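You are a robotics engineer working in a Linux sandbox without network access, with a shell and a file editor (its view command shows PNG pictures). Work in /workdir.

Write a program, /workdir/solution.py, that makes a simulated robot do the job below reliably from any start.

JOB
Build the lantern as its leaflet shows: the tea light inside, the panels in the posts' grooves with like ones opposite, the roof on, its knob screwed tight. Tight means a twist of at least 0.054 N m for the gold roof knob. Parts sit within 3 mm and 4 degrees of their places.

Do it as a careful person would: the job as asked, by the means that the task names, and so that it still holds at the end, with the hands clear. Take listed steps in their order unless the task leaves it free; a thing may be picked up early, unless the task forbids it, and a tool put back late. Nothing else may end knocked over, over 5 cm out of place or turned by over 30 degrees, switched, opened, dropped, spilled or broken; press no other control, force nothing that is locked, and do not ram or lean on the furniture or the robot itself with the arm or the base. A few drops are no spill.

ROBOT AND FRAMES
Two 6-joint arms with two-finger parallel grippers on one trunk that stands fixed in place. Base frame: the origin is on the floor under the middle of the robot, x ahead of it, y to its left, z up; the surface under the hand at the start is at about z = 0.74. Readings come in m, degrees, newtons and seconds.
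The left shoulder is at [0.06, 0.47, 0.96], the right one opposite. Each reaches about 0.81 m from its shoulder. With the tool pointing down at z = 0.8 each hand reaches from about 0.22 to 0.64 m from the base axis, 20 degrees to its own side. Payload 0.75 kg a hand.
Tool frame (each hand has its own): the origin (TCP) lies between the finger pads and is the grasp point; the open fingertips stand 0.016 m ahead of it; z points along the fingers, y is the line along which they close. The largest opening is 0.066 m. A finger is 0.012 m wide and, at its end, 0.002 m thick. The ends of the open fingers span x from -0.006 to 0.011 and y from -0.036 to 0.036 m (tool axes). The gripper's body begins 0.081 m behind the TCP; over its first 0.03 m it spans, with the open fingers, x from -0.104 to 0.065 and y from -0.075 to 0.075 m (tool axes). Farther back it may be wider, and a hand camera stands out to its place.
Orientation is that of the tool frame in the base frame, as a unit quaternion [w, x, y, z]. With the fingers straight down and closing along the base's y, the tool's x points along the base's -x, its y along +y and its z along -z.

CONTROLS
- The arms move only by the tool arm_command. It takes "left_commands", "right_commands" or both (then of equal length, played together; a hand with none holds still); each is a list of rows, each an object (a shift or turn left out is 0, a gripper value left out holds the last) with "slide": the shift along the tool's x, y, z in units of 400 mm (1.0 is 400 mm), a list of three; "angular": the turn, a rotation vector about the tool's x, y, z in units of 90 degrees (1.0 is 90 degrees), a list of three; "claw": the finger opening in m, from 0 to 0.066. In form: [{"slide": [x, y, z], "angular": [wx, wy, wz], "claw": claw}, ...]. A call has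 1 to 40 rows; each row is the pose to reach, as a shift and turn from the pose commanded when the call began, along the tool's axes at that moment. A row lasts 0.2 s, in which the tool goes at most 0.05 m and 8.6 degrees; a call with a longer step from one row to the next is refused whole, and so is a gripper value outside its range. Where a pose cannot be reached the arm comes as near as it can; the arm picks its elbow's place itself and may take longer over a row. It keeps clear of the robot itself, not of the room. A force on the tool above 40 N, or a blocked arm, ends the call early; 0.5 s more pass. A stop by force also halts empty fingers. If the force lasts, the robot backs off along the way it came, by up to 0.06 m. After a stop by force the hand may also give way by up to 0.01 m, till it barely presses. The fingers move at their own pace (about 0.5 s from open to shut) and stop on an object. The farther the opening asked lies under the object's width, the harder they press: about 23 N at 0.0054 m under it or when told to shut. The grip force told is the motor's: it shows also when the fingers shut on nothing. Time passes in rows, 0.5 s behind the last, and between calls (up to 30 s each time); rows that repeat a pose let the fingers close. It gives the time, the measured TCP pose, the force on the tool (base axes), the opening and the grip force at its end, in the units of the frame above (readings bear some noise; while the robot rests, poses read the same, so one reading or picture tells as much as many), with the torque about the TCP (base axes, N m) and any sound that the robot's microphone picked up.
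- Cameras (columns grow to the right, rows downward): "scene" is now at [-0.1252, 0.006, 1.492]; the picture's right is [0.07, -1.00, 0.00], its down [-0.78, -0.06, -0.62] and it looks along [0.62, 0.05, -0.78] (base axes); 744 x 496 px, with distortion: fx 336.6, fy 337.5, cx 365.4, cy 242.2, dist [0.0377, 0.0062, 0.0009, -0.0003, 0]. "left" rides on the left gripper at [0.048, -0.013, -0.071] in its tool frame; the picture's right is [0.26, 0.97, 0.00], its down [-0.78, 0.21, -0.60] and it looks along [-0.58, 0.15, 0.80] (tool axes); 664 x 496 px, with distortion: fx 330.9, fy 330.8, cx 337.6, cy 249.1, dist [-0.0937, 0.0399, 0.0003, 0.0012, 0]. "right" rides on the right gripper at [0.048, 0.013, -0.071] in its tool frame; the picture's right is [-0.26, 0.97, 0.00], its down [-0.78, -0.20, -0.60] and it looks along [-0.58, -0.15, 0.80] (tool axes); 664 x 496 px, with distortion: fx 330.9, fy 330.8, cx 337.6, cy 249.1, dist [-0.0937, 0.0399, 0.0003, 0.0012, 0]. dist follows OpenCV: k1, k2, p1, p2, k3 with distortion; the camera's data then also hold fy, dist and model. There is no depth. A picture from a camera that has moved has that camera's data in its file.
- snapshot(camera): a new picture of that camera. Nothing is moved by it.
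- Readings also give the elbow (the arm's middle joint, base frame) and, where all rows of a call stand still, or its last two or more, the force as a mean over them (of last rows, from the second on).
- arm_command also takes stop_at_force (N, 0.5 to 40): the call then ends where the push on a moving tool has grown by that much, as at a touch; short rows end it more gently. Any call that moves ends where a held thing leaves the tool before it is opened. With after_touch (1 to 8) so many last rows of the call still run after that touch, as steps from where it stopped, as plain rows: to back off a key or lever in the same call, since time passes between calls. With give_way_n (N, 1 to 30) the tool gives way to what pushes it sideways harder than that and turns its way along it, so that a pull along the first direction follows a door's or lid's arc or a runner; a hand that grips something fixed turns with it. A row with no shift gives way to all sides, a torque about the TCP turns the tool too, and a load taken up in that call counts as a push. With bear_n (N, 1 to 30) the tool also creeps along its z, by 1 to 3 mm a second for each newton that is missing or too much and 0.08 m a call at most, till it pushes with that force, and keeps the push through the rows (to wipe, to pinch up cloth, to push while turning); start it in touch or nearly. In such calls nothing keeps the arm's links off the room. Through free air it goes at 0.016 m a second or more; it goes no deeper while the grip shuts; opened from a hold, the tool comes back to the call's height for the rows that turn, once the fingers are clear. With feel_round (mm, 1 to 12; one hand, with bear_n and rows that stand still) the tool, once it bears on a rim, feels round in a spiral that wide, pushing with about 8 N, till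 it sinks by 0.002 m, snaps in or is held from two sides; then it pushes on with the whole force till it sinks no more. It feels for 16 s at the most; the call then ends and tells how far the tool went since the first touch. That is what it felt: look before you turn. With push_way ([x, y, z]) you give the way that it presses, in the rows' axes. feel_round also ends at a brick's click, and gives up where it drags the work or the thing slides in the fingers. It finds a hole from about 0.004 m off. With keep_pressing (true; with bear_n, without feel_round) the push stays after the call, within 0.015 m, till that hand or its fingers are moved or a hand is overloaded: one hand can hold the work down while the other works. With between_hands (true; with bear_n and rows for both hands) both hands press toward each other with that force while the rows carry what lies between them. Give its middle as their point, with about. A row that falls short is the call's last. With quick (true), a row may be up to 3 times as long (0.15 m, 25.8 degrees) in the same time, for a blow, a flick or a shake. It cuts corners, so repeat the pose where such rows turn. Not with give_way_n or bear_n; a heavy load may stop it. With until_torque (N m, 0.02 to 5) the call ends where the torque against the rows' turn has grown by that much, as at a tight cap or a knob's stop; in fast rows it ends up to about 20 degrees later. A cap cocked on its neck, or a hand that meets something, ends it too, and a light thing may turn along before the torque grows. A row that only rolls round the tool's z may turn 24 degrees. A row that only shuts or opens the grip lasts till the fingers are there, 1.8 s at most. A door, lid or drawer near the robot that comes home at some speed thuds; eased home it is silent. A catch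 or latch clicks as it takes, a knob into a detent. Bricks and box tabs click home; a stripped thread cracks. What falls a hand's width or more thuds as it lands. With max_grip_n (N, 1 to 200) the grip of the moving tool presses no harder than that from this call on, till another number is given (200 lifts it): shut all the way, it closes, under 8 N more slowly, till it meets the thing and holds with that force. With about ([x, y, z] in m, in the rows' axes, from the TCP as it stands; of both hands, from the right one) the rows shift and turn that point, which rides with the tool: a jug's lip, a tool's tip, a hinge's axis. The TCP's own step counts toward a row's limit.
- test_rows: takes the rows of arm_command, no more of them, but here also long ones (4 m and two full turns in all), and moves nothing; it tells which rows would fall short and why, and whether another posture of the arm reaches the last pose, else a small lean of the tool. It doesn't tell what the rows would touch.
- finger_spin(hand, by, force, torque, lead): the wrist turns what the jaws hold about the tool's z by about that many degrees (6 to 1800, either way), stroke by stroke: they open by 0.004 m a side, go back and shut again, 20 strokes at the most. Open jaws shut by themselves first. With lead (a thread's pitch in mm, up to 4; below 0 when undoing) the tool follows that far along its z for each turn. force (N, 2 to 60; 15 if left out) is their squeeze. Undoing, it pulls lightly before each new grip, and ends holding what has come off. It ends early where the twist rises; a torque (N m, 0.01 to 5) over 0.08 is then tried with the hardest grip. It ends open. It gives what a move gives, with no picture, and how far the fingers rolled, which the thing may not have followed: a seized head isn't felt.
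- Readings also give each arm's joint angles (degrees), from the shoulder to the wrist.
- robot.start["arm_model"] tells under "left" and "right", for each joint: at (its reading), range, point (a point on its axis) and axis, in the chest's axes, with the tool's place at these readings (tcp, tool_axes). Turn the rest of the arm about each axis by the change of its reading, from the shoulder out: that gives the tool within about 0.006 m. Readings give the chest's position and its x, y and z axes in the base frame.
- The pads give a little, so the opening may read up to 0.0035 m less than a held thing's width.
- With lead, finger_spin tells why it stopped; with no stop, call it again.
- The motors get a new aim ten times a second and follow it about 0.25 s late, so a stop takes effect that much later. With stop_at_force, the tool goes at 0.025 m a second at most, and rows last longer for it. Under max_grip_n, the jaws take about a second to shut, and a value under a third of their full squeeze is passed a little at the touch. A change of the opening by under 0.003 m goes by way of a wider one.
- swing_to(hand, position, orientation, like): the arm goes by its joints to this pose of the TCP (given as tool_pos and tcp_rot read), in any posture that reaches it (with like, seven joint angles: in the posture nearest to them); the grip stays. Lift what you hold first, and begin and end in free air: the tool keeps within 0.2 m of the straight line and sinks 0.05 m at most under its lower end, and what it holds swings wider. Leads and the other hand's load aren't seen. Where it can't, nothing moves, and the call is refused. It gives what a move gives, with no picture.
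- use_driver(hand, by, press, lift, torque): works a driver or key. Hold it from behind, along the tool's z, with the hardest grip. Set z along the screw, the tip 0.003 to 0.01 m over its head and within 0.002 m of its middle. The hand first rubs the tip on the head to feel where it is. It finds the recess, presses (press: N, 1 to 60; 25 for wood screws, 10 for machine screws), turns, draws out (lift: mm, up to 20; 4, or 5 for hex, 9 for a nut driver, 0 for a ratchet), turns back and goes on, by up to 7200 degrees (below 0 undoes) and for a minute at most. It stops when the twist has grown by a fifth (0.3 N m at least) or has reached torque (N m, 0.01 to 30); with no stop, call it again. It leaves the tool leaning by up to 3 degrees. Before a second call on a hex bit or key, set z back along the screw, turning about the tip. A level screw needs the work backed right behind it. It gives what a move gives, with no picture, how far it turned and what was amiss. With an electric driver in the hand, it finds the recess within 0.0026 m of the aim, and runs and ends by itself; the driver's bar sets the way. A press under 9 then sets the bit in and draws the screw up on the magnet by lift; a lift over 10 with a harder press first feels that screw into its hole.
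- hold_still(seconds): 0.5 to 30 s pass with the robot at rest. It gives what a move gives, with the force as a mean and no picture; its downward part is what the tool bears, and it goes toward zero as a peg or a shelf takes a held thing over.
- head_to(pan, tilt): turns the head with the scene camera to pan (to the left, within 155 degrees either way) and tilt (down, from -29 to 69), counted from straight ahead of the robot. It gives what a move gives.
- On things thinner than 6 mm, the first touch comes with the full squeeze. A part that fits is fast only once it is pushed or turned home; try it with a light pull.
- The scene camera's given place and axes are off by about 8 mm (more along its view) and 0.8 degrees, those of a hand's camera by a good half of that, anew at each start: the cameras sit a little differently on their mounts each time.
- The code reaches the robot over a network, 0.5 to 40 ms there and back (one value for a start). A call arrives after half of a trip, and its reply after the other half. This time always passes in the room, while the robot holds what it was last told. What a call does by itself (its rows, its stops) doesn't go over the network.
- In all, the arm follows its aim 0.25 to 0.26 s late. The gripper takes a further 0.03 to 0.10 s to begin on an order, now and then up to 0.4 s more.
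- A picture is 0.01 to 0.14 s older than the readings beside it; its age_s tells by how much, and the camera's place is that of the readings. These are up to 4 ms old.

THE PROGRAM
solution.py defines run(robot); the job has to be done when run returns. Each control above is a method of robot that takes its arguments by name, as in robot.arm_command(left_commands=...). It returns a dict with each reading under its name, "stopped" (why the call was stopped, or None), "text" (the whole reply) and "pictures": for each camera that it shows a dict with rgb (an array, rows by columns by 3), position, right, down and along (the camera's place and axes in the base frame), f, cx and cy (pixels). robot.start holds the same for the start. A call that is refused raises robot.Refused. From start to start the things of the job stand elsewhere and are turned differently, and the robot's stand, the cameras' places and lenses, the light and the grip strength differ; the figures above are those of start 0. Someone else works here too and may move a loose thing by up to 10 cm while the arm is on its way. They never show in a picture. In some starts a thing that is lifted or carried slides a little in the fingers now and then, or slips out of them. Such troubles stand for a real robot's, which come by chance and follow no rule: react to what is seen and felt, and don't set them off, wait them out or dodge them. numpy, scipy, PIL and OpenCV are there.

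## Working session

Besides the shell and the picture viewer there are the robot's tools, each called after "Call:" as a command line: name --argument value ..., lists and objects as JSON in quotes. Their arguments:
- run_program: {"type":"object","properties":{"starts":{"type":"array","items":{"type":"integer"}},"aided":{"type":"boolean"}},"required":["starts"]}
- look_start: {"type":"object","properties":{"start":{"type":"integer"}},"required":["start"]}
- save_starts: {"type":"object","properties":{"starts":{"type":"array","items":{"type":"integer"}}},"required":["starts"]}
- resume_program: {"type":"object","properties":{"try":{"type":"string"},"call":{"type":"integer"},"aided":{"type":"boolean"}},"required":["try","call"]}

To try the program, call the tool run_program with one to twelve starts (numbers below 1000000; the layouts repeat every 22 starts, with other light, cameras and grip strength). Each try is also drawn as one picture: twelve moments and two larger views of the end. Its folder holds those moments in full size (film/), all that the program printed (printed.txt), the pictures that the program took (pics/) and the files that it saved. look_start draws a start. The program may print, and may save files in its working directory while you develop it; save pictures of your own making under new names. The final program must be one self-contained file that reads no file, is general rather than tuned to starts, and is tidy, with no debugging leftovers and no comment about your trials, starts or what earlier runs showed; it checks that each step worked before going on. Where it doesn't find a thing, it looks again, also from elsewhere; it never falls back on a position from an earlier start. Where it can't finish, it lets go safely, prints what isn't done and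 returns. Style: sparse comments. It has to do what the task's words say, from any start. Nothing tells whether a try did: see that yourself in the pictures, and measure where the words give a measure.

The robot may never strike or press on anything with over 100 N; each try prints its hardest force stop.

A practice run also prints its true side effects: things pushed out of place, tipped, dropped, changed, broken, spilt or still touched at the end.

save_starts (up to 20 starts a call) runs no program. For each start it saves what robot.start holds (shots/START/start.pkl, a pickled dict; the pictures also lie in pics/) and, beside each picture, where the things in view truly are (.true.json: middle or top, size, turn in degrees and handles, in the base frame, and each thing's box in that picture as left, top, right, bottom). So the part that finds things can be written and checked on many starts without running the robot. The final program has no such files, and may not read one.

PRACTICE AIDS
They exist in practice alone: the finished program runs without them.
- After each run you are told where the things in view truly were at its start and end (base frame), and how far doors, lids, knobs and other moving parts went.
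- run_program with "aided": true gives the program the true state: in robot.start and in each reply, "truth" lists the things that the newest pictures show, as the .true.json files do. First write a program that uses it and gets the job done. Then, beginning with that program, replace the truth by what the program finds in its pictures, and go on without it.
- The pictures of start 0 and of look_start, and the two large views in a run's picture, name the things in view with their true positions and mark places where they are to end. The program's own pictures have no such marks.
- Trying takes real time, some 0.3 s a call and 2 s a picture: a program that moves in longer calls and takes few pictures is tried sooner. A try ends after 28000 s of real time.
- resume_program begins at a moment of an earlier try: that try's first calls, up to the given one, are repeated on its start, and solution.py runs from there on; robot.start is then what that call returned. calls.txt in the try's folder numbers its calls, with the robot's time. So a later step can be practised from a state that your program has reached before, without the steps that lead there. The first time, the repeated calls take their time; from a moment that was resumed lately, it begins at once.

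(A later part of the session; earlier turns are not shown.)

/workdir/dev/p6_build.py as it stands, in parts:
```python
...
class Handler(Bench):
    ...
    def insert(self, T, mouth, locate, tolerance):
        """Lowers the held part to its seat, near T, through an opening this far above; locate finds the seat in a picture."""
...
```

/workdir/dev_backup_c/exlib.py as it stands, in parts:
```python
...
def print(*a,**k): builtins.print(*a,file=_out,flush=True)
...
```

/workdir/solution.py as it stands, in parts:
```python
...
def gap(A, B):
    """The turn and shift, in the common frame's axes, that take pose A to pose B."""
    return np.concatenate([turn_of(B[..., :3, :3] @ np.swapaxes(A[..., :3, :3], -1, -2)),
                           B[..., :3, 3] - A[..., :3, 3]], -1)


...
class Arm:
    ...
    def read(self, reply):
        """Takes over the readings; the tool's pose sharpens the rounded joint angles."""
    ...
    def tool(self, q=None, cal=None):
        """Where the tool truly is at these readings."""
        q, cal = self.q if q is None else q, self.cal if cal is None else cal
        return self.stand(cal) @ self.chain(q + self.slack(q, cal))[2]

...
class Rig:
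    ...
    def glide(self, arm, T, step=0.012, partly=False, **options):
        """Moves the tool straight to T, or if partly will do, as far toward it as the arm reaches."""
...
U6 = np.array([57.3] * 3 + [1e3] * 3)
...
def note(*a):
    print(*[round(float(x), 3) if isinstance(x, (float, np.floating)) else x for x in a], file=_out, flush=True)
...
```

```bash
cd /workdir; ls runs | tail -30; grep -h "at hold" runs/04[89]*/out.txt 2>/dev/null | head -120
```

```text
045_start219
045_start220
045_start221
046_start212
046_start213
047_start213
048_start222
048_start223
048_start224
048_start225
048_start226
048_start227
048_start228
048_start229
048_start230
048_start231
048_start232
048_start233
049_start229
049_start230
049_start234
049_start235
049_start236
049_start237
049_start238
049_start239
049_start240
049_start241
049_start242
049_start243
at hold [-0.03  0.13  0.12 -0.21  1.11 -1.63]
at hold [ 0.   -0.01  0.34 -0.88  0.25 -2.01]
at hold [ 0.05 -0.12 -0.2   0.46 -0.56  0.69]
at hold [-0.34  0.15 -0.07 -0.12 -0.31  1.43]
at hold [-0.27 -0.08 -0.38  1.32 -1.03  0.15]
at hold [ 0.35 -0.06 -0.22 -0.46  2.   -0.88]
at hold [ 0.02 -0.24  0.12 -0.19  0.64 -0.19]
at hold [ 0.04  0.21 -0.33 -2.43 -0.17 -1.06]
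at hold [-0.09  0.6   0.03 -2.92 -1.19 -2.4 ]
at hold [-0.15 -0.93 -0.05  2.27 -0.01  3.42]
at hold [ 0.05  0.16 -0.23 -2.1  -0.02 -2.84]
at hold [-0.06  0.01 -0.07  0.04 -0.94  1.42]
at hold [ 0.05  0.09  0.11  0.98  0.56 -0.65]
at hold [ 0.02 -0.16  0.17  0.31  1.14 -2.34]
at hold [-0.48  0.03  0.14 -0.8  -1.19 -2.02]
at hold [ 0.22 -0.01 -0.24 -0.39  0.44 -0.74]
at hold [0.2  0.03 0.06 0.18 0.62 0.17]
at hold [-0.09 -0.19  0.13  1.32  0.58  0.78]
at hold [ 0.07  0.21 -0.19 -1.    0.73 -0.47]
at hold [ 0.26 -0.05 -0.08 -0.06  0.4  -1.12]
at hold [-0.06 -0.46 -0.15  1.1  -0.52  1.57]
at hold [ 0.15  0.25 -0.09 -2.14  0.21 -2.75]
at hold [-0.32  0.25  0.37 -0.65  1.61 -2.29]
at hold [ 0.1  -0.2   0.18 -0.22  0.65 -1.17]
at hold [ 0.13 -0.32 -0.1   1.44  0.27  0.56]
at hold [ 0.16  0.58 -0.12 -0.06  1.99 -2.01]
at hold [ 0.09 -0.07  0.01  0.41 -0.49 -0.1 ]
at hold [-0.27 -0.01 -0.12  0.1  -0.68 -0.26]
at hold [ 0.32  0.1   0.   -0.5   0.61 -1.52]
at hold [-0.47 -0.62  0.03  1.55 -2.    3.57]
at hold [ 0.03 -0.13 -0.18  0.81  0.01 -0.3 ]
at hold [ 0.24 -0.25  0.06  1.79  0.44  1.25]
at hold [ 0.16  0.13 -0.16 -0.78  1.15 -1.37]
at hold [ 0.02  0.37 -0.09 -1.99 -0.43 -0.57]
at hold [-0.05 -0.43 -0.02  1.84 -0.02  2.03]
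at hold [-0.01  0.24 -0.18 -0.81 -1.07 -0.95]
at hold [ 0.16 -0.29  0.08  0.68  0.38  0.15]
at hold [ 0.18 -0.   -0.05 -0.01  0.68 -0.63]
at hold [ 0.01  0.14  0.23 -0.76  0.75  0.1 ]
at hold [-0.47 -0.74 -0.05  3.61 -2.91  3.65]
at hold [ 0.06  0.04  0.24 -1.15  1.31  0.17]
at hold [-0.2   0.05  0.22  0.92 -0.34 -1.16]
at hold [ 0.13 -0.29  0.25 -0.12  0.8  -0.07]
at hold [ 0.18 -0.   -0.05 -1.55  0.27 -1.69]
at hold [-0.06  0.   -0.    0.35 -1.9  -0.87]
at hold [ 0.29  0.01 -0.29 -0.93 -1.16 -0.38]
at hold [-0.12 -0.25 -0.    1.22 -0.52  0.44]
at hold [ 0.39 -0.1  -0.29 -1.38  1.27 -3.25]
at hold [-0.04 -0.5   0.04  2.53 -0.01  4.42]
at hold [ 0.31 -0.04  0.23 -0.04  1.8  -2.52]
at hold [-0.04 -0.46 -0.03  1.03 -0.13  0.5 ]
at hold [ 0.3  -0.39  0.09  1.69  1.5  -0.07]
at hold [ 0.05  0.38 -0.29 -1.69 -0.12 -2.35]
at hold [-0.03 -0.42 -0.03  0.85 -0.58  0.21]
at hold [-0.07 -0.17  0.15  0.26 -0.99 -0.45]
at hold [ 0.17 -0.4  -0.21 -0.35  0.11 -2.05]
at hold [ 0.32 -0.06 -0.43  0.12 -0.48 -0.61]
at hold [ 0.32  0.15  0.16 -1.3   0.94 -3.83]
at hold [ 0.11  0.34  0.08 -0.77  0.77 -0.59]
at hold [-0.   -0.06 -0.23  0.16  0.42 -0.02]
at hold [-0.05 -0.35  0.15  1.64 -0.49  2.14]
at hold [ 0.07 -0.4  -0.01  0.58  0.45 -1.31]
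at hold [ 0.02 -0.07 -0.24  0.61  0.38 -0.83]
at hold [-0.77 -0.9  -0.15  2.82 -3.75  9.53]
at hold [-0.29 -0.6  -0.25  1.79 -1.83  2.08]
at hold [ 0.04 -0.41  0.35  2.8  -0.56  0.32]
at hold [-0.01 -0.21 -0.35  1.27 -1.14  1.32]
at hold [-0.45 -0.25  0.3   2.32 -1.27  2.32]
at hold [ 0.01 -0.04  0.14  0.06  0.   -0.34]
at hold [-0.05  0.04 -0.04  0.42 -0.34  0.17]
at hold [-0.03 -0.54 -0.6   1.37 -1.86  1.44]
at hold [-0.21 -0.37 -0.03  0.01 -0.57  0.14]
at hold [ 0.16 -0.81  0.08  1.95  0.02  1.01]
at hold [-0.18 -0.29 -0.14  1.72  0.08  0.52]
at hold [ 0.22  0.22 -0.12 -1.87 -0.06 -2.35]
at hold [ 0.02  0.19  0.24  0.81 -2.35  1.88]
at hold [-0.21 -0.19  0.1   1.06 -0.84 -0.98]
at hold [-0.03 -0.21 -0.25  0.3  -0.12 -0.3 ]
at hold [-0.06 -0.54 -0.28  1.89 -1.16  1.35]
at hold [-0.3  -0.27  0.15  0.57 -1.77  2.11]
at hold [ 0.08 -0.63  0.26  2.38  1.62 -0.42]
at hold [-0.18 -0.12 -0.02  0.88 -2.67 -1.12]
at hold [-0.02 -0.21  0.11  0.9   0.04  0.32]
at hold [-0.09 -0.31  0.3   1.55 -0.92  1.14]
at hold [ 0.04 -0.36  0.18  1.47 -0.14  0.45]
at hold [ 0.15 -0.36  0.21  1.45  0.39  0.76]
at hold [ 0.03  0.06 -0.15  0.52 -0.6  -0.5 ]
at hold [ 0.08 -0.23 -0.03  0.73  0.16 -0.26]
at hold [-0.18 -0.05 -0.27  1.57 -1.   -0.77]
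at hold [ 0.29  0.16 -0.12 -0.39  1.57 -3.26]
at hold [-0.03 -0.21 -0.29  0.56 -0.08  0.53]
at hold [ 0.17 -0.07 -0.22 -0.81  0.82 -0.35]
at hold [ 0.44 -0.17 -0.05  0.52  0.89 -0.29]
at hold [-0.06 -0.5  -0.1   2.16 -0.67 -0.51]
at hold [-0.09 -0.25  0.04  1.23 -1.27 -0.15]
at hold [-0.07  0.15  0.17  1.65  0.18  0.41]
at hold [-0.04 -0.2  -0.37  0.76 -0.8  -0.2 ]
at hold [ 0.14 -0.05  0.06  0.31  0.59 -2.44]
at hold [-0.06  0.02 -0.11  0.06  0.79 -0.15]
at hold [-0.06 -0.37 -0.01  1.39  0.95 -1.36]
at hold [-0.18  0.05 -0.23 -2.4   0.   -1.75]
at hold [ 0.15 -0.32 -0.02  0.78 -0.32  0.38]
at hold [-0.26 -0.22 -0.05 -0.88 -0.5  -0.82]
at hold [-0.17 -0.41 -0.03  1.27 -0.35  0.55]
at hold [ 0.15  0.14 -0.21 -0.28  0.22  0.04]
at hold [-0.16  0.05  0.05  0.71 -1.71  0.66]
```

```bash
cd /workdir; grep -n -B8 -A14 "9.53" runs/049_start230/out.txt | cut -c1-220; sed -n '/^class Arm/,/^class /p' dev/p1_core.py | head -170
```

```text
733-below [ 0.17 -0.01  0.81 -0.52 -1.53 -0.07] 0.923 270.947
734-stroke 50.559 [ 1.14 -1.43 -1.89] 0.855 [-0.03 -0.29 -0.59 -0.29 -1.22 -0.21]
735-=== state knob11 call 580 t 770.9
736-look right miss True
737-  pic 109
738-look left miss True
739-  pic 110
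740-at hold [ 0.02 -0.07 -0.24  0.61  0.38 -0.83]
741:at hold [-0.77 -0.9  -0.15  2.82 -3.75  9.53]
742-  push [-0.15  0.35  0.25] [-16.  12.  -7.] 19.1 [0.01 0.53 0.38] [ -3. -11.   2.] 19.1
743-  push [-3.   -6.36  1.11] [ 7. -8. -4.] 19.1 [ 0.85 -0.05 -1.22] [-12. -13.   8.] 19.0
744-  push [-2.34 -8.11  1.43] [ 8. -5. -6.] 19.1 [ 0.5  -0.59 -0.78] [ -9. -12.   2.] 19.0
745-  push [-3.09 -7.99  2.23] [ 9. -6. -7.] 19.1 [-0.93  0.14 -0.58] [ -5. -10.  -4.] 19.0
746-  push [-2.06 -7.96  2.93] [ 5. -2. -2.] 19.1 [ 0.12  0.93 -0.34] [ -9. -10.  -5.] 19.0
747-  push [-1.17 -5.7   4.49] [-14.   2.   3.] 19.3 [ 0.51 -1.25  0.01] [-12. -15.   3.] 19.0
748-  HEAR 803.4 stopped in row 3 (left hand): the held thing left the tool; the commanded pose is now the measured one ['stopped in row 3 (left hand): the held thing left the tool; the commanded pose is now the measured
749-board 0.703 0.679 391.188 [ 0.55 -0.04  0.75] 1.5 0.411
750-  pic 111
751-=== state back call 605 t 819.0
class Arm:
    def __init__(self, name, start):
        self.name = name
        self.sign = -1.0 if name == "left" else 1.0
        model, chest = start["arm_model"][name], np.array(start["chest position"])
        self.shoulder = chest + model["point"][1]
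        tool = pose(chest + model["tcp"], np.array(model["tool_axes"]).T)
        mount = inv(tool) @ Picture(start["pictures"][name]).told
        self.told_mount = pose(mount[:3, 3], Rotation.from_matrix(mount[:3, :3]).as_matrix())
        self.told_stand = np.eye(4)
        self.cal = np.zeros(len(CAL_SPREAD))
        self.sights = []
        self.read(start)
        self.aim = self.relax()
        self.trim = np.zeros((3, 6))

    def chain(self, q):
        """Elbow, wrist, tool pose and joint axes as the motors tell them, in the robot's frame."""
        s = self.sign
        R0 = about(2, s * q[..., 0])
        R1 = R0 @ about(1, q[..., 1])
        R2 = R1 @ about(1, q[..., 2])
        R3 = R2 @ about(2, s * q[..., 3])
        R = R3 @ about(1, q[..., 4]) @ about(2, s * q[..., 5])
        elbow = self.shoulder + R1 @ UPPER_ARM
        wrist = elbow + R2[..., 2] * FOREARM
        T = np.zeros(q.shape[:-1] + (4, 4))
        T[..., :3, :3], T[..., :3, 3], T[..., 3, 3] = R, wrist + R[..., 2] * HAND, 1
        return elbow, wrist, T, (s * R0[..., 2], R0[..., 1], R0[..., 1], s * R2[..., 2], R3[..., 1], s * R[..., 2])

    def loads(self, q):
        elbow, wrist, T, axes = self.chain(q)
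        hand = 0.9 * 0.095 * T[..., :3, 2]
        fore = hand + (0.9 + 0.75 * 0.55) * (wrist - elbow)
        whole = fore + (0.9 + 0.75 + 0.8 * 0.68) * (elbow - self.shoulder)
        return np.stack([(a * np.cross(m, -9.81 * UP)).sum(-1)
                         for a, m in zip(axes, (whole, whole, fore, hand, hand, hand))], -1)

    def sag(self, q):
        return SAG * self.loads(q)

    def band(self, q):
        return BAND + BAND_PER_LOAD * np.abs(self.loads(q))

    def give(self, q, force):
        """How far the joints yield when the tool pushes with this force."""
        elbow, wrist, T, axes = self.chain(q)
        force = force @ self.stand()[:3, :3]
        return COMPLIANCE * np.stack([(a * np.cross(T[..., :3, 3] - p, force)).sum(-1) for a, p in
                                      zip(axes, (self.shoulder, self.shoulder, elbow, wrist, wrist, wrist))], -1)

    def read(self, reply):
        """Takes over the readings; the tool's pose sharpens the rounded joint angles."""
        told = np.array(reply[self.name + "_joint angles"], float)[[0, 1, 3, 4, 5, 6]]
        w, x, y, z = reply[self.name + "_tcp_rot"]
        T = pose(reply[self.name + "_tool_pos"], Rotation.from_quat([x, y, z, w]).as_matrix())
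        near = self.chain(told + np.vstack([np.zeros(6), 0.01 * np.eye(6)]))[2]
        weight = 1 / np.array([6e-4] * 3 + [5e-5] * 3)
        J = (gap(near[0], near[1:]) / 0.01 * weight).T
        self.q = told + np.linalg.solve(J.T @ J + np.eye(6) / 0.03 ** 2, J.T @ (gap(near[0], T) * weight))
        self.width = reply[self.name + "_gripper_width"]
        self.force = np.array(reply[self.name + "_ft_force"], float)

    def stand(self, cal=None):
        cal = self.cal if cal is None else cal
        return self.told_stand @ pose(self.shoulder) @ twist(cal[:6]) @ pose(-self.shoulder)

    def mount(self, cal=None):
        return self.told_mount @ twist((self.cal if cal is None else cal)[12:18])

    def slack(self, q, cal):
        return cal[6:12] + np.r_[0, cal[18:20], 0, 0, 0] * (self.loads(q) - [0, 7, 3.7, 0, 0, 0])

    def tool(self, q=None, cal=None):
        """Where the tool truly is at these readings."""
        q, cal = self.q if q is None else q, self.cal if cal is None else cal
        return self.stand(cal) @ self.chain(q + self.slack(q, cal))[2]

    def camera(self, q=None):
        return self.tool(q) @ self.mount()

    def solve(self, T):
        """Readings that put the tool at these poses, and by how many degrees they keep within the limits."""
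        T = inv(self.stand()) @ T
        w = T[..., :3, 3] - T[..., :3, 2] * HAND - self.shoulder
        upper, crook = np.linalg.norm(UPPER_ARM), math.atan2(UPPER_ARM[0], UPPER_ARM[2])
        cos = ((w * w).sum(-1) - upper ** 2 - FOREARM ** 2) / (2 * upper * FOREARM)
        bend = np.arccos(np.clip(cos, -1, 0.985))
        waist = np.degrees(np.arctan2(w[..., 1], w[..., 0]))
        lift = np.degrees(np.arctan2(np.hypot(w[..., 0], w[..., 1]), w[..., 2]) - crook
                          - np.arctan2(FOREARM * np.sin(bend), upper + FOREARM * np.cos(bend)))
        elbow = np.degrees(bend + crook)
        M = np.swapaxes(about(2, waist) @ about(1, lift + elbow), -1, -2) @ T[..., :3, :3]
        q = np.stack([self.sign * waist, lift, elbow, self.sign * np.degrees(np.arctan2(M[..., 1, 2], M[..., 0, 2])),
                      np.degrees(np.arccos(np.clip(M[..., 2, 2], -1, 1))),
                      self.sign * np.degrees(np.arctan2(M[..., 2, 1], -M[..., 2, 0]))], -1)
        q = q - self.slack(q - self.cal[6:12], self.cal)
        q[..., 5] = wrap(q[..., 5])
        room = np.minimum(q - LIMITS[:, 0], LIMITS[:, 1] - q).min(-1)
        return q, np.minimum(np.minimum(room, q[..., 4] - 12), 300 * (0.985 - cos))

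    def learn(self, T, information):
        """Refits the arm's errors to all camera poses seen so far, trusting the newest most."""
        self.sights = self.sights[:8] + self.sights[8:][-40:] + [(self.q, T, np.linalg.inv(information) * 4, False)]
        q, seen, spread, earlier = (np.array(v) for v in zip(*self.sights))
        floor = np.tile([0.0015] * 3 + [0.0005] * 3, (len(q), 1))
        floor[-1] /= 12
        white = np.linalg.inv(np.linalg.cholesky(spread + floor[:, :, None] ** 2 * np.eye(6)))

        def misfit(cal):
            now = np.where(earlier[:, None, None], twist(cal[20:]) @ seen, seen)
            return (white @ gap(self.tool(q, cal) @ self.mount(cal), now)[..., None]).ravel()

        for _ in range(3 if (~earlier).sum() < 6 else 1):
            r = misfit(self.cal)
            J = np.array([misfit(self.cal + d) - r for d in np.diag(CAL_SPREAD * 1e-3)]).T * 1e3
            self.cal = self.cal - CAL_SPREAD * np.linalg.solve(J.T @ J + np.eye(len(CAL_SPREAD)),
                                                               J.T @ r + self.cal / CAL_SPREAD)

    def rebase(self, M):
        """Carries the calibration over to a board that has moved by M."""
        last = twist(self.cal[20:])
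        self.sights = [(q, inv(M) @ (last @ T if earlier else T), spread, True) for q, T, spread, earlier in self.sights]
        self.told_stand = inv(M) @ self.told_stand
        self.cal[20:] = 0

    def aims_for(self, path, start=None, push=(0, 0, 0)):
        """Motor aims that make the soft, sticky joints follow this path of readings while the push changes to this one."""
        anchor, aims = self.q if start is None else start, []
        lead = self.aim - anchor + self.sag(anchor) - self.give(anchor, self.push)
        pushes = np.linspace(self.push, push, len(path) + 1)[1:]
        self.push = pushes[-1]
        idle = np.abs(path - anchor).max(0) < 0.11
        path, lead = np.where(idle, anchor, path), np.where(idle, self.trim[1:].mean(0), lead)
        self.way = self.way * ~idle
        for q, sag, band in zip(path, self.sag(path), self.band(path)):
            going = np.abs(q - anchor) > 0.04
            way = np.where(going, np.sign(q - anchor), self.way)
            usual = way * band + self.trim[way.astype(int), range(6)]
            keeps = (way == self.way) & (np.abs(lead - usual) < 0.35 * band)
            lead = np.where(going & ~keeps, usual, lead)
            anchor, self.way = np.where(going, q, anchor), way
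            aims.append(q - sag + lead)
        return np.array(aims) + self.give(path, pushes)

    def relax(self):
        """The aim at which the arm stays where it is and pushes on nothing."""
        self.way, self.push = np.zeros(6), np.zeros(3)
        return self.q - self.sag(self.q)

    def adapt(self, gains):
        """Learns from a free move how far each joint trails its aim."""
        excess = self.aim - self.q + self.sag(self.q) - self.way * self.band(self.q)
        index = self.way.astype(int), range(6)
        self.trim[index] += gains * np.clip(excess - self.trim[index], -0.7, 0.7)

    def rows(self, aims, claw=None):
        T = inv(self.chain(self.aim)[2]) @ self.chain(np.asarray(aims))[2]
        rows = [{"slide": (t[:3, 3] / 0.4).round(8).tolist(), "angular": (turn_of(t[:3, :3]) / (math.pi / 2)).round(8).tolist()}
                for t in T]
        return rows if claw is None else [dict(row, claw=float(claw)) for row in rows]

    def spaced(self, aims):
        """The same aims with more put in wherever a step is too long for one row."""
        out, last = [], self.aim
        for aim in aims:
            n = 1
            while True:
                part = last + np.outer(np.arange(n + 1) / n, aim - last)
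                T = self.chain(part)[2]
```

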